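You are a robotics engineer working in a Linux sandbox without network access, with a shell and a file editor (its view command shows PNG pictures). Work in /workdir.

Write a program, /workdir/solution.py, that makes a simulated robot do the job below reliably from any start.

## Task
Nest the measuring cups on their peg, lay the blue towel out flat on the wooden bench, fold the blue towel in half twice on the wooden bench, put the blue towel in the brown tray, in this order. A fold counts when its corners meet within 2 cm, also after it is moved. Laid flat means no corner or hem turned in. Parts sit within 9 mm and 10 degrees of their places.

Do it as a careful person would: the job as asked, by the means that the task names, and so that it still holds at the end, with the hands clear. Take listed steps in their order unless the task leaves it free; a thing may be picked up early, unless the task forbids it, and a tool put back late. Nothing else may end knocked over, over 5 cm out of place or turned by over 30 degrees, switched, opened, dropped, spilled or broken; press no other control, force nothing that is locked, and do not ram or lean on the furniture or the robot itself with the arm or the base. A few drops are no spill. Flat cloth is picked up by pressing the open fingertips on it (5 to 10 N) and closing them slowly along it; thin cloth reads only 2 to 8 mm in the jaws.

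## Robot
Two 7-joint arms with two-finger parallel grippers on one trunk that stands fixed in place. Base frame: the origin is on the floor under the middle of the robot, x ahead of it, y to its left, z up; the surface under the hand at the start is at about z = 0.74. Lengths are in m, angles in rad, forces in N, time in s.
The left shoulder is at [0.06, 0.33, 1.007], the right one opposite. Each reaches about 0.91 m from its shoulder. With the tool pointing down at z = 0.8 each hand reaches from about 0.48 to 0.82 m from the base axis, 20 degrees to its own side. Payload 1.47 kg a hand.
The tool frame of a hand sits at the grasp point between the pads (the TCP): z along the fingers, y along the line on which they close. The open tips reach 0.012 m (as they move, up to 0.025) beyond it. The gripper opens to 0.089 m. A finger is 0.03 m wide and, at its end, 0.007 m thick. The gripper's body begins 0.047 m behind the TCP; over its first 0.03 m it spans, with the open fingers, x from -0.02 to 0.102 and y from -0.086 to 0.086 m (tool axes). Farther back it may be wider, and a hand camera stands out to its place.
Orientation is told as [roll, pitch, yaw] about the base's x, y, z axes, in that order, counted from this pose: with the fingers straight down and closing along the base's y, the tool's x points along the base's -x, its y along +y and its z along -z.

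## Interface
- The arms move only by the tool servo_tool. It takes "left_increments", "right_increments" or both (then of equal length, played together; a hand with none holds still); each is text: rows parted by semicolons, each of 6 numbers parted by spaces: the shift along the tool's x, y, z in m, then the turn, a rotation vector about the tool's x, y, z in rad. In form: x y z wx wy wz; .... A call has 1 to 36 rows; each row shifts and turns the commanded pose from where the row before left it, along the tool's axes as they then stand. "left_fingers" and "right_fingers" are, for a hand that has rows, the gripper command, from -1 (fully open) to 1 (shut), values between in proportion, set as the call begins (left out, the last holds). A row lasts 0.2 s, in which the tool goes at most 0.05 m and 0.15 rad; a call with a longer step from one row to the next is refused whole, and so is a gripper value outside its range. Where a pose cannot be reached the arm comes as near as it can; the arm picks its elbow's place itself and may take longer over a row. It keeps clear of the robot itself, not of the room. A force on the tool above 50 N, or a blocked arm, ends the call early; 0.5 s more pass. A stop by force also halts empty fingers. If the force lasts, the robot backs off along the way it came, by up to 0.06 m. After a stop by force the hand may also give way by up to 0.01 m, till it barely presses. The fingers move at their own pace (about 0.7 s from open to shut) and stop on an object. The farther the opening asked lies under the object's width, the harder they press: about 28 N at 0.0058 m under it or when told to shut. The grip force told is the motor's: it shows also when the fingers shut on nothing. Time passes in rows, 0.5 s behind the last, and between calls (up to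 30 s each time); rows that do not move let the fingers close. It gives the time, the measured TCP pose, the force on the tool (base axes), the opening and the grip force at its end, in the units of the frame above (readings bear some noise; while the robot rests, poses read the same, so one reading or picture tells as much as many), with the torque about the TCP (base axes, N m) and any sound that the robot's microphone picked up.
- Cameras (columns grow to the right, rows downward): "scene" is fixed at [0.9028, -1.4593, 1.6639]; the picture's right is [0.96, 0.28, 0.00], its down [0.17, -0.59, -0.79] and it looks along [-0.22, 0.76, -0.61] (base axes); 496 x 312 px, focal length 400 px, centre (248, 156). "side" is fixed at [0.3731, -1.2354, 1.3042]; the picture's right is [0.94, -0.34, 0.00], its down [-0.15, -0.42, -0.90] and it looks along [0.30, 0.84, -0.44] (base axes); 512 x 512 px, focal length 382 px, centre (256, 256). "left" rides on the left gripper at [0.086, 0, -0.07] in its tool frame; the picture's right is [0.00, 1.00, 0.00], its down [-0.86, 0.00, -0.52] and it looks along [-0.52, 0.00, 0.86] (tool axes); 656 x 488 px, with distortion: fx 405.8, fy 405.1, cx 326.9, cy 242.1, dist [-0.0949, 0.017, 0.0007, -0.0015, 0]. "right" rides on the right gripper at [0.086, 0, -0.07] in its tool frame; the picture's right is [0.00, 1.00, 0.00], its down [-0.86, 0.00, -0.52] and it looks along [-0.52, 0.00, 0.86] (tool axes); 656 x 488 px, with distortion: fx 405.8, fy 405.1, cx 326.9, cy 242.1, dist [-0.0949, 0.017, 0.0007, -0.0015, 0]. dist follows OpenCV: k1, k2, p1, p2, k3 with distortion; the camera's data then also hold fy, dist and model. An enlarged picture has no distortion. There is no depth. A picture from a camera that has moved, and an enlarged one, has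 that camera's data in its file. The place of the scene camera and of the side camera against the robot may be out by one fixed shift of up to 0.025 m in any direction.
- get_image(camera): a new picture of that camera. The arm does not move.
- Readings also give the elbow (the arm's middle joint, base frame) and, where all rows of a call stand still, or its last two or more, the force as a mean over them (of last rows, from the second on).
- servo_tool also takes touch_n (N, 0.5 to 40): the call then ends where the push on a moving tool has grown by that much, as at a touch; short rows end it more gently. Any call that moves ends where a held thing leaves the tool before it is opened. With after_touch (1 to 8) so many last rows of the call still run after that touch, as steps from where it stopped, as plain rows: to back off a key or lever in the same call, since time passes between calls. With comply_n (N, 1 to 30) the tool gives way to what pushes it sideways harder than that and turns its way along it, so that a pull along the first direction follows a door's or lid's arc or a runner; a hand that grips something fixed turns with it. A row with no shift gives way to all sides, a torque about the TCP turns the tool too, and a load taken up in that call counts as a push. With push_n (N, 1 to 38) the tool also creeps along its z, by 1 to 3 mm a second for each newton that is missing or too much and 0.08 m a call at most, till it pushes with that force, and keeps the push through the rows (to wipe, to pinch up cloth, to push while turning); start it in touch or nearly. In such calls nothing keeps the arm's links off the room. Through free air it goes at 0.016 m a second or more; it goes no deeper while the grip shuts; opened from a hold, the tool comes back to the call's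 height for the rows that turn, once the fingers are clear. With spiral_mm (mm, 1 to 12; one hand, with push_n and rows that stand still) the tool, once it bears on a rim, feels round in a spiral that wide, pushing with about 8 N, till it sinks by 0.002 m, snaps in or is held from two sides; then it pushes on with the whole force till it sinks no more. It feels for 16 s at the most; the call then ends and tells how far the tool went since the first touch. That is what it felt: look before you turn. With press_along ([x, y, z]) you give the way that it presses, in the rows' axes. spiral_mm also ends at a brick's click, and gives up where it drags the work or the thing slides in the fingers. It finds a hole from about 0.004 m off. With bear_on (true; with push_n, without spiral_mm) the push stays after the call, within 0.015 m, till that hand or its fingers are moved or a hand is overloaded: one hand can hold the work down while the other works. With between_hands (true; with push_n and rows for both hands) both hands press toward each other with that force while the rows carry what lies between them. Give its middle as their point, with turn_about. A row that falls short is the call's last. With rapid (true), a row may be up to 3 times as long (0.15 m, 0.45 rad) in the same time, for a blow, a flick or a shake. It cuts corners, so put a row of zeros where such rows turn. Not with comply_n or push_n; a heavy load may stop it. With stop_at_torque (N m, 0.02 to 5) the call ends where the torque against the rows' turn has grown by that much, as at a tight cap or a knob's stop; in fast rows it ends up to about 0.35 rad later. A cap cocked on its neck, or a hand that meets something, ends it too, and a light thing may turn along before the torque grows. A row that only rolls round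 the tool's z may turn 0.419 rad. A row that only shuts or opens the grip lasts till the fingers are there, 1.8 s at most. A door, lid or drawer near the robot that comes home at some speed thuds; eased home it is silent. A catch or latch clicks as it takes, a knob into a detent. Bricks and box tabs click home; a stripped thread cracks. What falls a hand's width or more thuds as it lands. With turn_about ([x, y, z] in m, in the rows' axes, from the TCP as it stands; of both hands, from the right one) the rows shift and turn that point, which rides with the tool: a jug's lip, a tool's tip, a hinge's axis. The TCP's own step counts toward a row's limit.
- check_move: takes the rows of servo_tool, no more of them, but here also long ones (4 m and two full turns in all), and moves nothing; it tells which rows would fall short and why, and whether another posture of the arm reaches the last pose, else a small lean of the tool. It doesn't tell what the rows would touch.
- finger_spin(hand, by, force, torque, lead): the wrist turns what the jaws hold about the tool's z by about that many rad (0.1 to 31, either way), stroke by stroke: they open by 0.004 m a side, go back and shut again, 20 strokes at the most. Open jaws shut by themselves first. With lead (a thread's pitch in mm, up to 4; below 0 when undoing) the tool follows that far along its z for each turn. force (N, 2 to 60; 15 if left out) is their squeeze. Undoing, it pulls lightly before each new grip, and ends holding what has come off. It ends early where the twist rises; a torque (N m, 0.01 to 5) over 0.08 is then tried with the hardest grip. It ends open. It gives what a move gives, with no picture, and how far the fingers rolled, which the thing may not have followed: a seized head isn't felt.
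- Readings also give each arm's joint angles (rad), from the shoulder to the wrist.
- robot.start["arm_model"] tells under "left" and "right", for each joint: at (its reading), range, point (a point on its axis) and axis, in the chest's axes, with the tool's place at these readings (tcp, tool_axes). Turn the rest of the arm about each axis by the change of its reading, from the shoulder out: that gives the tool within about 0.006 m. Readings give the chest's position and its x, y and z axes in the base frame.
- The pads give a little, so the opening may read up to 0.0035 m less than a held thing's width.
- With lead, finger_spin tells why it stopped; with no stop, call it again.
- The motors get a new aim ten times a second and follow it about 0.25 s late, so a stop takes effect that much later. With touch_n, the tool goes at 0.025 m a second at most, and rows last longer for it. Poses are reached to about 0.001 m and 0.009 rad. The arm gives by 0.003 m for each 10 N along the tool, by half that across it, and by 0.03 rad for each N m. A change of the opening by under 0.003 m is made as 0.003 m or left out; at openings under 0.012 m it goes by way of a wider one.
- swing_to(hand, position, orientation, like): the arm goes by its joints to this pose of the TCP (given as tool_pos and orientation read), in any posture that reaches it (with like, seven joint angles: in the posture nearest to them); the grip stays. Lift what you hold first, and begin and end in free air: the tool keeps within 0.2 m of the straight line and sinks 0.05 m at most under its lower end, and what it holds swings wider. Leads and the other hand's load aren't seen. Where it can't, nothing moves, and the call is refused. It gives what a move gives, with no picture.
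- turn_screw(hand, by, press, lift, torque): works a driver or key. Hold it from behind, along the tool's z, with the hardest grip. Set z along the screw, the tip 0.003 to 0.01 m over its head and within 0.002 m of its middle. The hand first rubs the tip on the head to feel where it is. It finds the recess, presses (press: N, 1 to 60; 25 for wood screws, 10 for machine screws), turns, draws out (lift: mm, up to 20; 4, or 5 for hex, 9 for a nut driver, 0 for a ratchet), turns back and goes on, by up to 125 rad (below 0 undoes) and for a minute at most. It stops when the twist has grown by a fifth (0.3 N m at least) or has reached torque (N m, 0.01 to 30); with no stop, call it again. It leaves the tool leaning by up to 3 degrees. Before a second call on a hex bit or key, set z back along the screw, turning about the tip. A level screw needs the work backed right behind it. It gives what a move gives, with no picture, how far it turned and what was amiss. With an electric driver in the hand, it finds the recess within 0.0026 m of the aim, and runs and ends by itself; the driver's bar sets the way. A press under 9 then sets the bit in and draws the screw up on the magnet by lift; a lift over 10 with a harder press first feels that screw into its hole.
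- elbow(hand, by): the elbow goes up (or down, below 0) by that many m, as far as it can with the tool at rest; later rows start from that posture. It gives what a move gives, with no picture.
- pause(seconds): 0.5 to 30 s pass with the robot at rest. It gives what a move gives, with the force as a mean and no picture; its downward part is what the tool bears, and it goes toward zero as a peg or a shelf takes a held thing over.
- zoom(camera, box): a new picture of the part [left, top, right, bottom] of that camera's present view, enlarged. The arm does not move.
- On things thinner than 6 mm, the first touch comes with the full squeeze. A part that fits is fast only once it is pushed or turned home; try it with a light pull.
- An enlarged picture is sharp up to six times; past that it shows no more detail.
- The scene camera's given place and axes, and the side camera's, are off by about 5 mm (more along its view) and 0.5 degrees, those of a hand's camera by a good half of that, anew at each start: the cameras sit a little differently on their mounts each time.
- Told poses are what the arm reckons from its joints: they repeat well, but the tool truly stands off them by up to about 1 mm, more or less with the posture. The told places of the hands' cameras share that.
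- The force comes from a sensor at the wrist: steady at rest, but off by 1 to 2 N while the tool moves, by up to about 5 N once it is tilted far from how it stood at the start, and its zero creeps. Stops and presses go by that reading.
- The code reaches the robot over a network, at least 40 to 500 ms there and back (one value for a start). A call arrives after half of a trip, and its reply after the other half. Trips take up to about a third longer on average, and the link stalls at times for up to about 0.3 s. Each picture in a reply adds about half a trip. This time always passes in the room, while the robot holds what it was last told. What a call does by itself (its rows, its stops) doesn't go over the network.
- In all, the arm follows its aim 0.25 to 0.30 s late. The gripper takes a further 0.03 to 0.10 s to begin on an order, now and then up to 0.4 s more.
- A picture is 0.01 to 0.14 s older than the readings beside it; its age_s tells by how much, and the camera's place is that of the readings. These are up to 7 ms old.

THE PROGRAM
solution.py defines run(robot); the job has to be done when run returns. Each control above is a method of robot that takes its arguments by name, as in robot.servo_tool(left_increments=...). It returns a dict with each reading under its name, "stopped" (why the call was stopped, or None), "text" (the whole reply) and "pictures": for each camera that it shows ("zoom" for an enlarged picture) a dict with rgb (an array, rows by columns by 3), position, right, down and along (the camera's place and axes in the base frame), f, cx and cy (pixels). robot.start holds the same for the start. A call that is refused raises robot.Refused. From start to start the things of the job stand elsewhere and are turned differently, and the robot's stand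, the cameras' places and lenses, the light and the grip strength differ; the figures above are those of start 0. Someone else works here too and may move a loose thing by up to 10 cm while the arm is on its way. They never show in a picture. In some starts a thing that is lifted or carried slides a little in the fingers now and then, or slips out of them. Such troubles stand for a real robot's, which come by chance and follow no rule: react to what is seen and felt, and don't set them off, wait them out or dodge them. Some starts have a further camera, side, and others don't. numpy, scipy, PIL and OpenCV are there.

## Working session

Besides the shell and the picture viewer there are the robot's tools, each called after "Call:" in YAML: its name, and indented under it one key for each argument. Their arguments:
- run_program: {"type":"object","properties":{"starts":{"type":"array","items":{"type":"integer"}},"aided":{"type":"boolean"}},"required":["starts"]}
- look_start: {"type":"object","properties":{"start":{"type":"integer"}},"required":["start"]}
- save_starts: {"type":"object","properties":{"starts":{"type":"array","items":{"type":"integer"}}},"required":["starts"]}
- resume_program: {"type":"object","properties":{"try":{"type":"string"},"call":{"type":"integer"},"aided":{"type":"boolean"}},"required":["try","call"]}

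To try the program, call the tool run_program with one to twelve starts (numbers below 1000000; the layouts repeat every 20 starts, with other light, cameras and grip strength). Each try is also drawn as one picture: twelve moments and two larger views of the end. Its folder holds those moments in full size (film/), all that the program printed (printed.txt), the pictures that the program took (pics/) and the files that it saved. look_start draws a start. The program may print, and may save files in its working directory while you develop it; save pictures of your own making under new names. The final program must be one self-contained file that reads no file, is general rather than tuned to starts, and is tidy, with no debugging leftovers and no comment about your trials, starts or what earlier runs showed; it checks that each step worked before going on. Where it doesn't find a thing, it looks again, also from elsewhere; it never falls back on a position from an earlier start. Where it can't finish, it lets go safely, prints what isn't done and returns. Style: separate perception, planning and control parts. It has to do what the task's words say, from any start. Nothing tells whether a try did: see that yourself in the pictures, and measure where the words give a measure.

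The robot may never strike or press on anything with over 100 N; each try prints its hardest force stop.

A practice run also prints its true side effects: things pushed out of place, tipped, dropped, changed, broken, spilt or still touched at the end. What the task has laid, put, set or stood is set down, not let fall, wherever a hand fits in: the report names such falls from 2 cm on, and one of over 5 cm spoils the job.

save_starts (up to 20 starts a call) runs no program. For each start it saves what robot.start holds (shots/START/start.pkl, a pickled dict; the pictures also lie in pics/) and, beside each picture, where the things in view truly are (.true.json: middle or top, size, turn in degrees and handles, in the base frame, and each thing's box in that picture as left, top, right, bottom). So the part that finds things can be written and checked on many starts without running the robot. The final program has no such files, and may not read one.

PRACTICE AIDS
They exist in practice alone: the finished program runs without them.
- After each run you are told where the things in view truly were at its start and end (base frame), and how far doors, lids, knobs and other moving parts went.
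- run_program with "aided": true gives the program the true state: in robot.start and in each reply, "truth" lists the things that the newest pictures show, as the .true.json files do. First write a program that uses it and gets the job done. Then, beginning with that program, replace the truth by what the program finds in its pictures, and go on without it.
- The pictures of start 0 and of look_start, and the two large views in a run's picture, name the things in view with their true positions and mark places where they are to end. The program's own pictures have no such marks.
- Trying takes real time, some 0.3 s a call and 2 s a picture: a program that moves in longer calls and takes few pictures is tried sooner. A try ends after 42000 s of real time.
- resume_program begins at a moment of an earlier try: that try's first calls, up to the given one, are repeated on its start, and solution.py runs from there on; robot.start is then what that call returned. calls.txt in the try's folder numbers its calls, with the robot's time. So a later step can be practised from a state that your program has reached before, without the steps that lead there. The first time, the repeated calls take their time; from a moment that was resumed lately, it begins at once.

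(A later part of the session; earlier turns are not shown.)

```bash
cd /workdir; cat src/42_plan_cups.py src/44_plan_towel.py
```

```text
# ----------------------------------------------------------------------------
# Planning: cups
# ----------------------------------------------------------------------------
NEST_STEP = 0.005
CARRY_Z = BENCH_Z + BOARD_THICK + CUP_HEIGHT + PEG_HEIGHT + 0.01
SLACK_OPENING = 0.022
APPROACH = Pose([0, 0, -0.05])
LYING = 0.9  # the tilt from which a cup has to be stood up first


def box_gap(points, low, high):
    beyond = np.maximum(np.subtract(low, points), np.subtract(points, high))
    return np.linalg.norm(np.maximum(beyond, 0), axis=-1) + np.minimum(beyond.max(-1), 0)


def cup_gap(cup, points, handle=True):
    """How far each point lies from a cup, its body taken as solid."""
    local = cup.pose.inverse().apply(points)
    radial = np.c_[np.hypot(local[:, 0], local[:, 1]), local[:, 2]]
    gaps = box_gap(radial, (-1, -CUP_HEIGHT), (CUP_RADIUS[cup.name], 0))
    for part in cup_parts(cup.name)[1:] if handle else []:
        gaps = np.minimum(gaps, box_gap(local, part.min(0), part.max(0)))
    return gaps


def room_at(points, cups, board):
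    """The least gap between these points and the bench, the board and the cups."""
    gaps = [points[:, 2] - BENCH_Z] + [cup_gap(cup, points) for cup in cups]
    if board is not None:
        gaps.append(np.maximum(board.gap(points), points[:, 2] - BENCH_Z - BOARD_THICK))
    return min(gap.min() for gap in gaps)


def filled(parts):
    """Points all over and through these convex bodies."""
    shares = np.linspace(0, 1, 6)[:, None, None, None]
    return np.unique(np.concatenate([(shares * part[:, None] + (1 - shares) * part[None]).reshape(-1, 3)
                                     for part in parts]).round(4), axis=0)


@lru_cache(maxsize=None)
def hand_points(opening):
    return filled(hand_parts(opening))


class Hold:
    """A way to hold a cup: the tool's pose in the cup's frame, and the width between the pads."""

    def __init__(self, tool, width):
        self.tool, self.width = tool, width
        self.opening = min(width + SLACK_OPENING, FULL_OPENING)


def handle_holds(name):
    """Holds on the edges of a cup's handle, each with its drawback."""
    for along in np.linspace(CUP_RADIUS[name] + 0.021, 0.082, 4):
        for yaw in (0.0, np.pi):
            for pitch in (0.0, 0.2, -0.2, 0.4, -0.4):
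                for depth in (0.009, 0.0065):
                    axes = tool_axes(yaw, (pitch, 0.0))
                    tips = np.array([along, 0.0, 0.008 * abs(pitch) - depth])
                    yield (Hold(Pose(tips - tip_reach(0.02) * axes[:, 2], axes), 2 * HANDLE_HALF),
                           1.5 * abs(pitch) + 200 * (0.009 - depth) + 4 * abs(along - 0.068) + 0.15 * (yaw > 0))


def rim_holds(name):
    """Holds on a cup's wall, with one finger inside, each with its drawback."""
    radius = CUP_RADIUS[name]
    width = 0.002 + 0.012 ** 2 / (2 * radius)
    for around in np.radians(np.arange(60, 301, 20)):
        for half in (0.0, np.pi):
            axes = tool_axes(around + np.pi / 2 + half)
            tips = at_height((radius - width / 2) * direction(around), -0.016)
            yield Hold(Pose(tips - tip_reach(width) * axes[:, 2], axes), width), 0.0


def body_holds(name):
    """Holds across a cup's body that slant in past its mouth, each with its drawback."""
    width = 2 * CUP_RADIUS[name]
    for around in np.radians(np.arange(0, 360, 10)):
        for slant in (0.6, 0.8, 1.0, -0.6, -0.8, -1.0):
            for depth, past in ((0.016, 0.010), (0.022, 0.010), (0.022, 0.005), (0.027, 0.005)):
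                axes = turn([0, 0, around]) @ tool_axes(0.0, (slant, 0.0))
                tips = np.array([0.0, 0.0, -depth]) + past * axes[:, 2]
                yield Hold(Pose(tips - tip_reach(width) * axes[:, 2], axes), width), abs(abs(slant) - 0.75) + 60 * (0.01 - past)


def plan_hold(model, cup, holds, others, board, goal=None):
    """The best of the holds that has room and is in reach, also with the cup at its goal; or None."""
    rated = []
    for hold, drawback in holds:
        points = (cup.pose * hold.tool).apply(hand_points(hold.opening))
        room = room_at(points, others, board)
        if hold.width > HANDLE_HALF:
            room = min(room, cup_gap(cup, points, hold.width > 0.03).min() + 0.002)
        if room > 0.0005:
            rated.append((drawback + 150 * max(0.006 - room, 0), hold))
    best, least = None, np.inf
    for drawback, hold in sorted(rated, key=lambda entry: entry[0]):
        if drawback >= least:
            break
        tools = [pose * hold.tool for pose in (cup.pose, goal or cup.pose)]
        strain = max(model.strain(tool) for tool in tools + [tools[0] * APPROACH, tools[0].moved(0.09 * UP)])
        cost = drawback + 0.2 * strain + 5 * max(strain - 1.03, 0)
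        if cost < least:
            best, least = hold, cost
    return best


def plan_lift(cup, hold, others, board):
    """The tool's way up to carrying height; where there is room it leads in over the board at once."""
    points = np.concatenate(cup.parts() + [(cup.pose * hold.tool).apply(hand_points(hold.opening))])
    rise, first = (CARRY_Z - points[:, 2].min()) * UP, 0.016 * UP
    inward = at_height(board.middle - cup.pose.place[:2], 0.0) if board else np.zeros(3)
    ways = [(first + share * inward, rise + share * inward) for share in (0.4, 0.3, 0.2, 0.1)]
    for low, high in ways:
        if all(room_at(points + first + share * (low - first), others, None) > 0.008 for share in (0.3, 0.6, 1.0)):
            return [(cup.pose * hold.tool).moved(by) for by in (first, low, high)]
    return [(cup.pose * hold.tool).moved(rise)]


def plan_set_down(model, name, hold, others, board):
    """A pose in which a held cup can be stood on a free part of the board, or None."""
    points = np.concatenate(cup_parts(name) + [hold.tool.apply(hand_points(hold.opening))])
    spans = board.size / 2 - CUP_RADIUS[name] - 0.01
    spots = board.at(box(np.linspace(-spans[0], spans[0], 7), np.linspace(-spans[1], spans[1], 4), (0,))[:, :2])
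    best, least = None, 1.2
    for spot in spots:
        outward = model.azimuth(spot) - heading(hold.tool.axes[:, 2])
        for yaw in outward + np.arange(0, 6, np.pi / 3):
            pose = Pose(at_height(spot, BENCH_Z + BOARD_THICK + CUP_HEIGHT), turn([0, 0, yaw]))
            cramped = 20 * max(0.04 - min([1.0] + [cup_gap(cup, pose.apply(points)).min() for cup in others]), 0)
            if cramped < min(0.7, least) and (cost := cramped + model.strain(pose * hold.tool)) < least:
                best, least = pose, cost
    return best


def seat_of(name, peg_cup, under):
    """Where a cup belongs: its hole round the peg and its body in the cup under it, given in the biggest's frame."""
    peg = np.array([HOLE_X, 0.0, 0.0])
    twist = Pose(peg, turn([0, 0, 0.4 * heading(peg - under.place)])) * Pose(-peg)
    return peg_cup.pose * Pose(UP * NEST_STEP * (INNER_CUPS.index(name) + 1)) * twist


def is_seated(cup, peg_cup):
    """Whether a cup lies level in the nest, as deep as it belongs and with the peg through its hole."""
    local = peg_cup.pose.inverse() * cup.pose
    hole, depth = local.apply([HOLE_X, 0, 0]), NEST_STEP * (INNER_CUPS.index(cup.name) + 1)
    return (cup.share > SEEN and np.hypot(hole[0] - HOLE_X, hole[1]) < 0.0045 and np.hypot(*local.place[:2]) < 0.008
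            and abs(local.place[2] - depth) < 0.005 and abs(hole[2] - depth) < 0.005)


def plan_aim(model, view, over, peg_cup):
    """A pose near the one over the nest from which the camera sees the nest past the cup in the hand.

    The view is any in which that cup is hidden.
    """
    body, peg = (peg_cup.pose.apply(part) for part in cup_parts(PEG_CUP, True))
    rated = []
    for offset in box(np.arange(-0.12, 0.13, 0.03), np.arange(-0.12, 0.13, 0.03), (0.04, 0.07)):
        pose = over.moved(offset)
        seen = [view.shows(view.project((view.tool * pose.inverse()).apply(part))).mean() for part in (body, peg)]
        rated.append((seen[0] + seen[1] ** 4 - 1.5 * np.linalg.norm(offset), pose))
    limit = max(1.0, model.strain(over))
    return next((pose for _, pose in sorted(rated, key=lambda entry: -entry[0]) if model.strain(pose) <= limit), over)


def release_height(hold):
    """How far over its seat a cup is let go, so that the fingertips stay above the handle under it."""
    lowest = min(hold.tool.apply(part)[:, 2].min() for part in finger_parts(hold.width))
    return max(-lowest - NEST_STEP, 0.0) + 0.0005


# ----------------------------------------------------------------------------
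# Planning: the towel
# ----------------------------------------------------------------------------
STYLE = dict(side=0.02)  # DBG
PINCH = 0.046  # the jaws gather so much cloth
FLAP = 0.022  # and so much is left beyond them at an edge
HANG = 0.52  # the height from which the towel hangs clear of the bench
STAND_FRONT = 0.16  # between the robot's stand and the bench is a gap, into which cloth can hang
SHUT_TIPS = np.array([0.0, 0.0, tip_reach(0.0)])


class Scene:
    """What stands around the towel, and the free lane between the tray and the cups."""

    def __init__(self, edge, tray, board, cups):
        self.edge, self.tray, self.board, self.cups = edge, tray, board, cups
        self.parts = [part for cup in cups for part in cup.parts()]
        beside = np.concatenate([board.border()] + [(part[:, None] + circle(0.015, 0.0, count=4)).reshape(-1, 3)[::3, :2]
                                                    for part in self.parts])
        self.obstacles = np.r_[tray.border(), beside]
        self.lane = (tray.corners()[:, 1].max() + beside[:, 1].min()) / 2
        self.bed = self.place(Rectangle((edge + 0.04 + TOWEL_LENGTH / 2, self.lane + 0.04), 0.0,
                                        (TOWEL_LENGTH + 0.04, TOWEL_WIDTH)), np.linspace(-0.1, 0.1, 9))
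        self.over_gap = self.in_lane(max(-0.05, STAND_FRONT + 0.018 - edge))

    def in_lane(self, distance):
        """The point of the bed's middle line that lies so far from the bench's edge."""
        return self.bed.at([(self.edge - self.bed.middle[0]) / self.bed.axes[0, 0] + distance, 0.0])

    def may_be_cloth(self, xy):
        return (xy[..., 0] > self.edge) & (self.board.gap(xy) > 0.004)

    def floor(self, xy):
        """The height over the bench of what bears the cloth at this point."""
        return TRAY_FLOOR * (self.tray.gap(xy) < 0) + BOARD_THICK * (self.board.gap(xy) < 0)

    def room(self, points):
        """The least gap between these points and the tray's rim, the board and the cups."""
        rim = np.maximum(np.abs(self.tray.gap(points) + 0.003) - 0.006, points[:, 2] - BENCH_Z - TRAY_HEIGHT)
        board = np.maximum(self.board.gap(points), points[:, 2] - BENCH_Z - BOARD_THICK)
        return min(gaps.min() for gaps in [rim, board] + [cup_gap(cup, points) - 0.01 for cup in self.cups])

    def place(self, wish, angles):
        """The rectangle to the left or right of the wished one, at one of these headings, that has room around it."""
        def cost(place):
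            room = place.gap(self.obstacles).min()
            return (8 * max(0.035 - room, 0) + 20 * max(0.012 - room, 0)
                    + 0.2 * (abs(place.middle[1] - wish.middle[1]) + abs(place.angle - wish.angle)))

        return min((Rectangle(wish.middle + [0.0, shift], angle, wish.size)
                    for shift, angle in product(np.arange(-0.15, 0.15, 0.005), angles)), key=cost)


def overhead(model, target, distance):
    """A viewpoint over a point of the bench from which the picture runs along the lane."""
    across = np.array([0.0, -model.side])
    for lean in np.arange(0.0, 0.9, 0.1):
        axes = tool_axes(heading(-across), 0.37 * across + lean * direction(model.azimuth(target)))
        pose = viewpoint(axes, at_height(target, BENCH_Z), distance * (1 - 0.15 * lean))
        if model.strain(pose) < 0.95:
            break
    return pose


def tips_pose(xy, height, camera, lean=(0.0, 0.0), opening=0.0):
    """The pose with the middle of the fingertips so high over a point of the bench and the camera to that side."""
    axes = tool_axes(heading(-np.asarray(camera)), lean)
    return Pose(at_height(xy, BENCH_Z + height) - tip_reach(opening) * axes[:, 2], axes)


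def holding_pose(model, xy, height, camera, lean=np.zeros(2)):
    """The like pose of shut fingertips, which leans in or out from the wished lean as reach demands."""
    outward = direction(model.azimuth(xy))
    near = np.linalg.norm(xy - 0.25 * lean - model.shoulder[:2]) < 0.32 and height < 0.26
    for more in np.linspace(0.0, -0.6, 13) if near else np.linspace(0.0, 1.0, 21):
        pose = tips_pose(xy, height, camera, lean + more * outward)
        if model.strain(pose, wrist=False) < 0.96:
            break
    return pose


class ClothHold:
    """A spot at which the cloth is gathered into a ridge that runs on along, toward the other hand.

    The cloth lies inward of the ridge. At a corner, depth is the length of the corner's other edge.
    """

    def __init__(self, spot, along, inward, depth=0.0):
        self.spot, self.along, self.inward, self.depth = spot, along, inward, depth

    def pads(self):
        """Points under both fingertips."""
        return self.spot + box((-0.008, 0.008), (-0.025, 0.025), (0,))[:, :2] @ [self.along, self.inward]


class Pinch:
    """A hand's grip on a hold, with its camera along the ridge (side 1) or against it (-1)."""

    def __init__(self, hand, hold, side, opening=PINCH, lean=np.zeros(2), height=0.0):
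        self.hand, self.hold, self.side, self.opening, self.lean = hand, hold, side, opening, np.linalg.norm(lean)
        self.pose = tips_pose(hold.spot, height + 0.015 * self.lean, side * hold.along, lean, opening)

    def carried(self, model, xy, height, along, lean=np.zeros(2)):
        """The hand's pose when it holds the cloth there, with the ridge at this heading."""
        return holding_pose(model, np.asarray(xy), height, self.side * direction(along), lean)

    def face(self):
        """1 if the cloth must trail away from the robot to lie with the same face up as it was pinched, else -1."""
        return SIDE[self.hand] * np.sign(self.hold.inward @ normal(self.hold.along))


def corner_hold(place, along, inward, depth):
    return ClothHold(place + (FLAP + PINCH / 2) * inward + STYLE['side'] * along, along, inward, depth)


def edge_holds(run, sense, farthest):
    """Holds on a traced outline, each with its drawback: the longer and straighter the way to it, the better."""
    for distance in np.arange(farthest, 0.17, -0.03):
        end = np.argmax(np.linalg.norm(run[:-8] - run[0], axis=1) > distance)
        if end:
            bend = np.abs((run[:end + 8] - run[0]) @ normal(unit(run[end] - run[0]))).max()
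            along = unit(run[end - 12] - run[end + 7])
            inward = -sense * normal(along)
            yield 12 * max(bend - 0.008, 0.0) - distance, ClothHold(run[end] + (FLAP + PINCH / 2) * inward, along, inward)


def hold_pairs(towel):
    """The pairs of holds by which the towel may be spread, each with its drawback, the most promising first.

    Two corners of a hem lay it flat. A corner and a spot on one of its edges bring the other edge to light.
    """
    hems = Quad(towel).hems() if towel.area > 0.85 * TOWEL_LENGTH * TOWEL_WIDTH else []
    pairs = [(8 * sum(corner.gap for corner in pair) - 1.0,
              [corner_hold(corner.place, corner.along, corner.inward, TOWEL_LENGTH) for corner in pair])
             for pair in hems + list(hem_pairs(towel.corners))]
    for corner in towel.corners:
        for run, sense in towel.traces(corner.place):
            on_hem = (run[20] - run[0]) @ (corner.along - corner.inward) > 0
            first = (corner_hold(corner.place, corner.along, corner.inward, TOWEL_LENGTH) if on_hem else
                     corner_hold(corner.place, corner.inward, corner.along, TOWEL_WIDTH))
            pairs += [(drawback + 0.35 * on_hem + 8 * corner.gap, [first, second])
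                      for drawback, second in edge_holds(run, sense, 0.3 if on_hem else 0.27)]
    for rank, (point, _) in enumerate(towel.tips[:5]):
        for run, sense in towel.traces(point):
            along = unit(run[25] - run[0])
            first = ClothHold(point + 0.025 * along + 0.035 * sense * normal(along), along, sense * normal(along))
            pairs += [(drawback + 0.8 + 0.05 * rank, [first, second]) for drawback, second in edge_holds(run, sense, 0.3)]
    off_cloth = [sum(1 - towel.covers(hold.pads()).mean() for hold in pair) for _, pair in pairs]
    return sorted(((drawback + 1.5 * off, pair) for (drawback, pair), off in zip(pairs, off_cloth)), key=lambda entry: entry[0])


def pinches(model, hand, scene, hold):
    """The ways in which a hand can take a hold, the easiest first."""
    outward, options = hold.along * np.sign(hold.along @ direction(model.azimuth(hold.spot))), []
    for side in (1, -1):
        for lean in (0.0, 0.07, 0.15, -0.15, 0.3, -0.3):
            pinch = Pinch(hand, hold, side, PINCH, lean * outward, scene.floor(hold.spot))
            strain = model.strain(pinch.pose)
            if strain < 0.99:
                tips = pinch.pose.apply([[0, 0.03, 0], [0, -0.03, 0]])
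                points = pinch.pose.moved(0.004 * UP).apply(hand_points(PINCH))
                if scene.room(points) > 0.002 and tips[:, 0].min() > scene.edge - 0.005:
                    options.append((max(strain, 0.6) + 2 * abs(lean), pinch))
                break
    return [pinch for _, pinch in sorted(options, key=lambda option: option[0])]


def station(models, pair, xy, height, span, across, lean=np.zeros(2)):
    """Poses for two hands that hold an edge straight across a point, the left hand at that heading from it."""
    return {pinch.hand: pinch.carried(models[pinch.hand], xy + SIDE[pinch.hand] * span / 2 * direction(across), height,
                                      heading(-SIDE[pinch.hand] * direction(across)), lean) for pinch in pair}


def trails_away(pair):
    """1 if the cloth is to trail from the hands away from the robot, -1 if toward it."""
    return 1 if sum(pinch.face() * (1 + pinch.hold.depth) for pinch in pair) > 0 else -1


def is_hem(pair):
    return all(pinch.hold.depth for pinch in pair)


def plan_bed(scene, pair, span):
    """Where the cloth is laid; if one corner is held, so that both hands reach the edge which comes to light."""
    if is_hem(pair):
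        return Rectangle(scene.bed.middle, scene.bed.angle, (TOWEL_LENGTH, TOWEL_WIDTH))
    angle = float(np.clip(3 * scene.lane - 0.05, -0.45, -0.15)) * (pair[1].hold.depth > 0)
    depth = min(max([TOWEL_WIDTH] + [pinch.hold.depth for pinch in pair]), 0.38)
    return scene.place(Rectangle((0.335 + 0.45 * depth, scene.lane), angle, (depth, span + 0.1)), [angle])


def plan_hoist(models, scene, pair):
    """Poses by which two pinches are lifted and brought across the lane with no twist in the edge; None if too tight."""
    left, right = (pinch.hold.spot for pinch in pair)
    middle, span, across = (left + right) / 2, np.linalg.norm(left - right), heading(left - right)
    goal = np.array([0.55 if trails_away(pair) > 0 else 0.38, scene.bed.middle[1]])
    swing = wrap(heading(scene.bed.axes[1]) - across)
    stations, wrists = [{pinch.hand: pinch.pose for pinch in pair}], []
    for share, rise in ((0.0, 0.22), (0.3, 0.45), (0.65, 0.75), (1.0, 1.0)):
        line = direction(across + share * swing) * (span - share * max(span - 0.26, 0.0))
        stations.append({})
        for pinch in pair:
            side, along = SIDE[pinch.hand], heading(pinch.hold.along)
            along += share * (swing + wrap(heading(side * (right - left)) - along))
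            stations[-1][pinch.hand] = pinch.carried(models[pinch.hand], middle + share * (goal - middle) + side * line / 2,
                                                     rise * HANG, along)
    for poses in stations:
        if clearance(models, poses) < 0.012 or max(models[hand].strain(poses[hand]) for hand in HANDS) > 1.0:
            return None
        wrists.append([models[hand].posture(poses[hand])[6] for hand in HANDS])
    return stations[1:] if np.abs(np.diff(wrists, axis=0)).max() < np.pi else None


def plan_pair(models, scene, holds):
    """Pinches for the left and the right hand on two holds and the poses by which they lift them; or None."""
    for left, right in sorted((holds, holds[::-1]), key=lambda pair: pair[1].spot[1] - pair[0].spot[1]):
        if left.spot[1] > right.spot[1] - 0.08:
            for pair in product(pinches(models["left"], "left", scene, left), pinches(models["right"], "right", scene, right)):
                lift = plan_hoist(models, scene, pair)
                if lift:
                    return pair, lift
    return None


def plan_spread(models, scene, towel, missed):
    """The best plan for a pair of holds, or None. Pinches that lean or lie where others have missed are less sure."""
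    best, least = None, np.inf
    for drawback, holds in hold_pairs(towel)[:30]:
        drawback += 0.5 * sum(np.linalg.norm(hold.spot - spot) < 0.025 for hold in holds for spot in missed)
        plan = drawback < least and plan_pair(models, scene, holds)
        if plan:
            cost = drawback + sum(pinch.lean for pinch in plan[0]) + 0.4 * (is_hem(plan[0]) and trails_away(plan[0]) < 0)
            if cost < least:
                best, least = plan, cost
    if best: best[0][0].cost = least  # DBG
    return best


def plan_laying(models, pair, span, bed, start, end, lean=np.zeros(2)):
    """Poses by which hanging cloth is laid down in a bed; it first touches at a flat slant."""
    drop, across = bed.size[0] - FLAP - PINCH / 2, heading(bed.axes[1])
    for start in np.linspace(start, bed.middle, 12):
        stations = [station(models, pair, start + along * (end - start), height, span, across, along ** 3 * lean)
                    for along, height in ((0.0, HANG - 0.03), (0.06, drop), (0.3, 0.8 * drop), (0.7, 0.35 * drop), (1.0, 0.03))]
        if all(models[hand].strain(poses[hand], wrist=False) < 1.0 for poses in stations[:3] for hand in HANDS):
            break
    return stations


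def plan_smoothing(models, scene, towel, far):
    """For each hand, the pose in which it presses its corner of the far or the near hem, and how it draws it from there.

    The far hem is drawn till the whole towel is on the bench; the near one is only set square.
    """
    quad = Quad(towel)
    way = unit(quad.middles[3] - quad.middles[1])
    hem, outward = (quad.middles[3], way) if far else (quad.middles[1], -way)
    pull = scene.edge + 0.04 + TOWEL_LENGTH - hem[0] if far else 0.005
    moves = {}
    for hand, k in zip(HANDS, (0, 3) if far else (1, 2)):
        aside = SIDE[hand] * normal(way)
        spot = quad.corners[k] - (0.01 + max(quad.gaps[k] - 0.018, 0.0)) * (outward + 1.2 * aside)
        shift = hem + pull * outward + min(TOWEL_WIDTH, quad.sides[1 + 2 * far] + 0.04) / 2 * aside - quad.corners[k]
        end = holding_pose(models[hand], spot + shift, 0.0, -aside)
        moves[hand] = (end.moved(at_height(-shift, 0.0)), at_height(outward + 0.6 * aside, 0.0), at_height(shift, 0.0))
    return moves


def plan_trail(scene):
    """Points and heights along which one hand draws the hanging towel out in the lane."""
    return [(np.array([x, scene.lane]), height) for x, height in ((0.3, 0.56), (0.33, 0.5), (0.48, 0.36), (0.72, 0.05))]


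def plan_doubling(models, scene, pair, span, drop, end):
    """Poses by which doubled cloth is let down into the gap and drawn over the bench's edge, which wipes its ends flat."""
    way, square = scene.bed.axes[0], np.pi / 2
    return [station(models, pair, point, height, span, across, -lean * way) for point, height, across, lean in (
        (scene.over_gap, drop + 0.04, square, 0.45), (scene.over_gap, 0.05, square, 0.45),
        (scene.in_lane(0.05), 0.04, square, 0.4), (scene.in_lane(end - 0.03), 0.03, square + scene.bed.angle, 0.35),
        (scene.in_lane(end), 0.014, square + scene.bed.angle, 0.35))]


def plan_drag(spot, way, tray):
    """Points, heights and headings by which the folded towel is turned and drawn, fold first, over the rim into the tray."""
    into, pivot = -tray.axes[1], spot - 0.12 * way
    path = [(pivot + 0.12 * direction(angle), 0.035, angle)
            for angle in heading(way) + np.linspace(0.0, wrap(heading(into) - heading(way)), 7)[1:]]
    start, end = path[-1][0], tray.middle + (TOWEL_WIDTH / 4 - 0.02) * into
    lead, t = np.linalg.norm(end - start) / 3 * into, np.linspace(0, 1, 11)[1:, None]
    points = np.hstack([(1 - t) ** 3, 3 * t * (1 - t) ** 2, 3 * t * t * (1 - t), t ** 3]) @ [start, start + 0.3 * lead, end - 1.6 * lead, end]
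    path += [(point, 0.0, heading(into)) for point in points]
    past_rim = [tray.size[1] / 2 - tray.local(point)[1] for point, _, _ in path]
    heights = np.interp(past_rim, (-0.14, -0.06, 0.03, 0.12, past_rim[-1]), (0.035, 0.085, 0.085, 0.045, 0.024))
    return [(point, height, angle) for (point, _, angle), height in zip(path, heights)]
```

```bash
cd /workdir; cat src/50_control.py src/60_cupjob.py
```

```text
# ----------------------------------------------------------------------------
# Control: arms and cameras
# ----------------------------------------------------------------------------
class Arms:
    """Moves the hands along paths given in the base frame.

    Rows count from the commanded pose, which is not told; aim is its estimate from the rows sent and the poses read.
    """

    ROW_SHIFT, ROW_TURN, ROWS = 0.048, 0.145, 36

    def __init__(self, robot):
        self.robot = robot
        self.state = robot.start
        self.model = {hand: Kinematics(robot.start, hand) for hand in HANDS}
        self.aim = {hand: self.pose(hand) for hand in HANDS}

    def pose(self, hand):
        axes = Rotation.from_euler("xyz", self.state[hand + "_orientation"]).as_matrix() @ FINGERS_DOWN
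        return Pose(self.state[hand + "_tool_pos"], axes)

    def place(self, hand):
        return np.array(self.state[hand + "_tool_pos"])

    def joints(self, hand):
        return np.array(self.state[hand + "_joint angles"])

    def force(self, hand):
        return np.array(self.state[hand + "_contact_force"])

    def opening(self, hand):
        return self.state[hand + "_opening"]

    def is_at(self, hand, pose):
        return self.pose(hand).distance_to(pose) < 0.006 and self.pose(hand).angle_to(pose) < 0.035

    def _servo(self, rows, openings, options):
        arguments = dict(options)
        for hand, hand_rows in rows.items():
            arguments[hand + "_increments"] = "; ".join(" ".join(f"{v:.6f}" for v in row) for row in hand_rows)
            if hand in openings:
                arguments[hand + "_fingers"] = float(np.clip(1 - 2 * openings[hand] / FULL_OPENING, -1, 1))
        self.state = self.robot.servo_tool(**arguments)
        for hand, hand_rows in rows.items():
            for row in hand_rows:
                self.aim[hand] = self.aim[hand] * Pose(row[:3], turn(row[3:]))
            diverted = self.state["stopped"] or "push_n" in options or hand + " hand out of reach" in self.state["text"]
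            on_course = not diverted and self.is_at(hand, self.aim[hand])
            self.aim[hand] = self.aim[hand].toward(self.pose(hand), 0.6 if on_course else 1.0)
        return not self.state["stopped"]

    def follow(self, paths, speed=0.24, openings=None, **options):
        """Runs the hands together through their lists of poses; False if the robot stopped early."""
        poses = {hand: self.aim[hand] for hand in paths}
        rows = {hand: [] for hand in paths}
        row_shift, row_turn = min(0.2 * speed, self.ROW_SHIFT), min(0.03 + speed, self.ROW_TURN)
        for goals in zip(*paths.values()):
            legs = {hand: (goal.place - poses[hand].place, turn_vector(poses[hand].axes.T @ goal.axes))
                    for hand, goal in zip(paths, goals)}
            count = max(max(np.linalg.norm(shift) / row_shift, np.linalg.norm(twist) / row_turn)
                        for shift, twist in legs.values())
            count = max(1, int(np.ceil(count - 1e-6)))
            for (hand, (shift, twist)), goal in zip(legs.items(), goals):
                for k in range(count):
                    axes = poses[hand].axes @ turn(twist * k / count)
                    rows[hand].append(np.r_[axes.T @ shift, twist] / count)
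                poses[hand] = goal
        total = len(next(iter(rows.values())))
        return all(self._servo({hand: r[first:first + self.ROWS] for hand, r in rows.items()}, openings or {}, options)
                   for first in range(0, total, self.ROWS))

    def move(self, hand, pose, opening=None, **options):
        """A straight move of one hand."""
        return self.follow({hand: [pose]}, openings=None if opening is None else {hand: opening}, **options)

    def shift(self, shifts, **options):
        """Shifts each hand by its vector, keeping its axes."""
        return self.follow({hand: [self.aim[hand].moved(by)] for hand, by in shifts.items()}, **options)

    def grip(self, openings, rows=1, **options):
        """Sets the fingers while the hands stand still."""
        return self._servo({hand: [np.zeros(6)] * rows for hand in openings}, openings, options)

    def pause(self, seconds):
        self.state = self.robot.pause(seconds=seconds)

    def travel(self, goals, openings=None, speed=0.24):
        """Takes the hands through free air to their poses; True if all arrive."""
        paths = {hand: self.model[hand].route(self.joints(hand), self.aim[hand], goal) for hand, goal in goals.items()}
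        self.follow(paths, speed=speed, openings=openings)
        return all(self.is_at(hand, goal) for hand, goal in goals.items())

    def untwist(self, hand):
        """Lifts an empty hand well clear and lets the arm swing back into its natural posture."""
        model = self.model[hand]
        azimuth = SIDE[hand] * max(SIDE[hand] * model.azimuth(self.place(hand)), 0.0)
        pose = Pose(at_height(model.shoulder[:2] + 0.45 * direction(azimuth), 1.05), tool_axes(azimuth + np.pi))
        self.shift({hand: max(0.97 - self.place(hand)[2], 0.0) * UP})
        try:
            self.state = self.robot.swing_to(hand=hand, position=pose.place.tolist(), like=model.posture(pose).tolist(),
                                             orientation=[0.0, 0.0, float(wrap(azimuth + np.pi))])
        except self.robot.Refused:
            return
        self.aim[hand] = self.pose(hand)

    def reach(self, goals, openings=None):
        """Takes empty hands through free air to their poses, untwisting an arm where that is needed."""
        for again in (False, True):
            for hand, goal in goals.items():
                if not self.is_at(hand, goal) and (again or self.model[hand].is_twisted(self.joints(hand))):
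                    self.untwist(hand)
            steps = plan_turns(self.model, {hand: self.joints(hand) for hand in HANDS}, self.aim, goals)
            if all(self.travel(step, openings) for step in steps):
                return True
        return False


class Eyes:
    """Takes pictures with the hands' cameras and keeps what is known about each camera."""

    def __init__(self, arms):
        self.arms, self.mounts, self.wood = arms, {}, {}
        self.tool_in_camera = {hand: told_pose(arms.state["pictures"][hand]).inverse() * arms.pose(hand) for hand in HANDS}

    def shoot(self, hand):
        """A raw picture, with the hand's pose and the parts of the robot that may show in it."""
        picture = self.arms.robot.get_image(camera=hand)["pictures"][hand]
        tool, other = told_pose(picture) * self.tool_in_camera[hand], OTHER[hand]
        hiding = [tool.apply(part) for part in finger_parts(self.arms.opening(hand))]
        hiding += [self.arms.pose(other).apply(part) for part in hand_parts(self.arms.opening(other))]
        balls = self.arms.model[other].balls(self.arms.joints(other))
        hiding += [ball + ARM_RADIUS * BALL for ball in balls]
        ahead = [part for part in hiding if ((part - picture["position"]) @ picture["along"]).min() > 0.01]
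        return picture, tool, ahead

    def calibrate(self, hand, shots):
        """Finds a camera's mount and colour cast from shots with open fingers; gives their views."""
        self.mounts[hand] = Mount([shot[0] for shot in shots], [shot[1] for shot in shots])
        self.wood[hand] = np.median([View(picture, hiding=hiding).wood for picture, _, hiding in shots], 0)
        return [self.view(hand, shot) for shot in shots]

    def view(self, hand, shot):
        view = View(shot[0], self.mounts[hand].pose, self.wood[hand], shot[2])
        view.tool = shot[1]
        return view

    def look(self, hand):
        return self.view(hand, self.shoot(hand))


# ----------------------------------------------------------------------------
# Control: the cups
# ----------------------------------------------------------------------------
class CupJob:
    """Finds the cups and sets them one by one into the biggest, their holes over its peg."""

    HAND = "left"
    SEARCH = [(0.7, 0.25), (0.5, 0.1), (0.42, 0.3), (0.55, 0.45)]

    def __init__(self, arms, eyes, views):
        self.arms, self.eyes, self.model = arms, eyes, arms.model[self.HAND]
        found = [cup for cup in (find_cup(name, views) for name in CUP_RADIUS) if cup]
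        if found:
            refine_mount(eyes.mounts[self.HAND], views, found)
        self.cups = {name: find_cup(name, views) for name in CUP_RADIUS}
        self.board = find_board(views)
        self.nested = {}  # the poses of the cups in the nest, in the frame of the biggest
        self.hold, self.held_parts = None, []

    def run(self):
        """True once all the cups are nested."""
        done = all(any(self.nest(name) for _ in range(6)) for name in INNER_CUPS)
        self.rise()
        return done

    def nest(self, name):
        if not ((self.cups[PEG_CUP] or self.locate(PEG_CUP)) and self.locate(name)):
            return False
        cup = self.cups[name]
        if np.linalg.norm((cup.pose.place - self.cups[PEG_CUP].pose.place)[:2]) < 0.02 and self.check(name):
            return True
        if cup.tilt > LYING:
            self.stand_up(name)
            return False
        hold = self.choose(name, handle_holds(name), self.seat(name))
        if hold is None:
            self.move_clear(name, rim_holds(name))
        if hold is None or not self.pick(name, hold):
            return False
        if self.insert(name):
            return self.check(name)
        self.set_down(name)
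        return False

    def seat(self, name):
        return seat_of(name, self.cups[PEG_CUP], [Pose(), *self.nested.values()][-1])

    def others(self, name):
        return [cup for cup in self.cups.values() if cup and cup.name != name]

    # Looking

    def rise(self):
        low = CARRY_Z + 0.04 - self.arms.place(self.HAND)[2]
        if low > 0.002:
            self.arms.shift({self.HAND: low * UP}, speed=0.12)

    def look_from(self, pose):
        self.rise()
        if self.hold:
            self.arms.travel({self.HAND: pose})
        else:
            self.arms.reach({self.HAND: pose}, {self.HAND: FULL_OPENING})
        view = self.eyes.look(self.HAND)
        view.hide([view.tool.apply(part) for part in self.held_parts if self.hold])
        return view

    def close_up(self, cup):
        middle, along = cup.pose.apply([0.025, 0, 0]), heading(cup.pose.axes[:, 0])
        around = min((wrap(along + half - self.model.azimuth(middle)) for half in (0, np.pi)), key=abs)
        return self.look_from(plan_view(self.model, middle, 0.25, around))

    def note(self, cup):
        """Keeps a cup's pose. The nest goes with the biggest cup, whose sightings are averaged while they agree."""
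        old, self.cups[cup.name] = self.cups[cup.name], cup
        if cup.name == PEG_CUP:
            if old and old.pose.distance_to(cup.pose) < 0.002 and old.pose.angle_to(cup.pose) < 0.025:
                cup.pose = old.pose.toward(cup.pose, 0.5)
            self.cups.update({name: Cup(name, cup.pose * local) for name, local in self.nested.items()})

    def refit(self, name, view):
        """Fits a cup where it was last seen; False if the view does not show it there."""
        if name == PEG_CUP:
            cup = fit_peg_cup(self.cups[name].pose, view, [self.cups[inner] for inner in self.nested])
        else:
            cup = fit_cup(name, self.cups[name].pose, [view])
        log('  refit', name, report(self.arms.robot, cup))
        if cup.share > SEEN:
            self.note(cup)
        return cup.share > SEEN

    def search(self, name):
        """Looks for a cup from higher up, first where it was last seen and then all about; the nest by its top cup."""
        top, local = [(name, Pose()), *(self.nested.items() if name == PEG_CUP else [])][-1]
        views = []
        for place in [cup.pose.place for cup in [self.cups[name]] if cup] + self.SEARCH:
            views.append(self.look_from(plan_view(self.model, at_height(place, BENCH_Z), 0.45, lean=0.37)))
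            cup = find_cup(top, views[-2:])
            log('  search', top, cup and report(self.arms.robot, cup))
            if cup:
                self.note(Cup(name, cup.pose * local.inverse(), cup.share))
                return True
        return False

    def locate(self, name):
        """Sees a cup from close by; False if it is nowhere to be found."""
        for _ in range(3):
            if self.cups[name] and self.refit(name, self.close_up(self.cups[name])):
                return True
            if not self.search(name):
                break
        return False

    def see_held(self, name):
        """Finds how the cup now lies in the fingers; gives the view with that cup hidden, or None if it is lost."""
        if not self.holds():
            return None
        view = self.eyes.look(self.HAND)
        tool = view.tool
        cup = fit_cup(name, tool * self.hold.tool.inverse(), [view], (40, 25, 15, 8, 4), NEAR)
        log('  held', name, 'change', (cup.pose.inverse() * tool).offset_from(self.hold.tool) * 1000, report(self.arms.robot, cup))
        if cup.share > SEEN:
            self.hold = Hold(cup.pose.inverse() * tool, self.hold.width)
        self.held_parts = [self.hold.tool.inverse().apply(part) for part in cup_parts(name)]
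        view.hide(cup.parts())
        self.cups[name] = Cup(name, Pose(at_height(cup.pose.place, BENCH_Z + CUP_HEIGHT + 0.006), cup.pose.axes))
        return view

    def check(self, name):
        """Looks whether a cup sits in its place in the nest."""
        view = self.close_up(self.cups[PEG_CUP])
        cup = fit_cup(name, self.seat(name), [view], (5, 3), NEAR, nested=True)
        peg_cup = fit_peg_cup(self.cups[PEG_CUP].pose, view, [cup] + [self.cups[inner] for inner in self.nested])
        log('  check', report(self.arms.robot, peg_cup), '\n       ', report(self.arms.robot, cup), '\n        local', (peg_cup.pose.inverse() * cup.pose).offset_from(Pose()) * 1000, is_seated(cup, peg_cup), peg_shows(view, peg_cup))
        if peg_cup.share < SEEN:
            self.locate(PEG_CUP)
        if peg_cup.share < SEEN or not (is_seated(cup, peg_cup) and peg_shows(view, peg_cup)):
            return False
        self.nested[name] = peg_cup.pose.inverse() * cup.pose
        self.note(peg_cup)
        return True

    # Handling

    def holds(self):
        if self.hold and abs(self.arms.opening(self.HAND) - self.hold.width) > min(0.005, 0.8 * self.hold.width):
            self.let_go()
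        return self.hold is not None

    def let_go(self, by=0.012):
        self.arms.grip({self.HAND: self.hold.width + by})
        self.hold = None

    def stand_up(self, name):
        """Takes a cup that lies on its side across its body and sets it down upright."""
        middle = self.cups[name].pose.apply([0.02, 0, -CUP_HEIGHT / 2])
        views = [self.look_from(plan_view(self.model, middle, 0.28, around)) for around in (-1.6, 0.0, 1.6)]
        self.cups[name] = fit_cup(name, self.cups[name].pose, views, (16, 12, 8, 5, 3))
        log('  lying', report(self.arms.robot, self.cups[name]))
        self.move_clear(name, body_holds(name))

    def move_clear(self, name, holds):
        """Takes a cup by the best of these holds and stands it where its handle is free."""
        hold = self.choose(name, holds)
        if hold and self.pick(name, hold):
            self.set_down(name)

    def choose(self, name, holds, goal=None):
        hold = plan_hold(self.model, self.cups[name], holds, self.others(name), self.board, goal)
        log('  hold', hold and (hold.tool.place, hold.tool.axes[:, 0], hold.tool.axes[:, 2], self.model.posture(self.cups[name].pose * hold.tool)))
        return hold

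    def pick(self, name, hold):
        """Takes a cup and lifts it; True if it is in the hand."""
        before = self.cups[name].pose * hold.tool * APPROACH
        if not self.arms.reach({self.HAND: Pose(at_height(before.place, max(before.place[2], CARRY_Z + 0.03)), before.axes)}, {self.HAND: hold.opening}):
            return False
        self.arms.move(self.HAND, before)
        cup = self.cups[name]
        if cup.tilt < LYING:
            cup = fit_cup(name, cup.pose, [self.eyes.look(self.HAND)], (16, 10, 6, 3), NEAR)
        log('  pregrasp', name, report(self.arms.robot, cup))
        if cup.share < SEEN or cup.pose.distance_to(self.cups[name].pose) > 0.008:
            return False
        tool = cup.pose * hold.tool
        self.arms.follow({self.HAND: [tool * Pose([0, 0, -0.03]), tool]}, speed=0.05, touch_n=4)
        if self.arms.pose(self.HAND).distance_to(tool) > 0.005:
            self.arms.move(self.HAND, before)
            return False
        self.arms.grip({self.HAND: hold.width - 0.008})
        self.hold = hold
        if self.holds():
            self.arms.follow({self.HAND: plan_lift(cup, hold, self.others(name), self.board)}, speed=0.08)
        return self.holds()

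    def insert(self, name):
        """Carries the cup in the hand to the nest and lets it go just over its seat."""
        def tool_at(height):
            return self.seat(name) * Pose(height * UP) * self.hold.tool

        clear = CUP_HEIGHT + 0.004
        for _ in range(4):
            view = self.see_held(name)
            if view is None:
                return False
            aim = plan_aim(self.model, view, tool_at(clear), self.cups[PEG_CUP])
            self.arms.travel({self.HAND: aim}, speed=0.2)
            view = self.see_held(name)
            if view is None:
                return False
            if not self.refit(PEG_CUP, view):
                self.search(PEG_CUP)
                continue
            self.arms.follow({self.HAND: [tool_at(clear + 0.025), tool_at(clear)]}, speed=0.12)
            if self.see_held(name) is None:
                return False
            down = tool_at(release_height(self.hold))
            if self.arms.follow({self.HAND: [tool_at(clear), tool_at(0.025)]}, speed=0.03, touch_n=2.5):
                self.arms.move(self.HAND, down, speed=0.03, touch_n=2.5)
            if self.holds() and self.arms.pose(self.HAND).distance_to(down) > 0.005:
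                self.arms.shift({self.HAND: 0.06 * UP}, speed=0.08)
                continue
            if self.hold:
                self.let_go()
            self.cups[name] = Cup(name, self.seat(name))
            return True
        return False

    def set_down(self, name):
        """Stands the cup in the hand, if there is one, on a free part of the board."""
        if self.see_held(name) is None:
            return
        pose = self.board and plan_set_down(self.model, name, self.hold, self.others(name), self.board)
        tool = pose * self.hold.tool if pose else self.arms.pose(self.HAND).moved(-0.1 * UP)
        self.arms.shift({self.HAND: 0.04 * UP})
        self.arms.travel({self.HAND: tool.moved(0.11 * UP)}, speed=0.2)
        self.arms.follow({self.HAND: [tool.moved(0.02 * UP), tool.moved(-0.002 * UP)]}, touch_n=2)
        if self.holds():
            self.cups[name] = Cup(name, self.arms.pose(self.HAND) * self.hold.tool.inverse())
            self.let_go(SLACK_OPENING)
            self.arms.move(self.HAND, self.arms.pose(self.HAND) * Pose([0, 0, -0.06]), speed=0.08)
```

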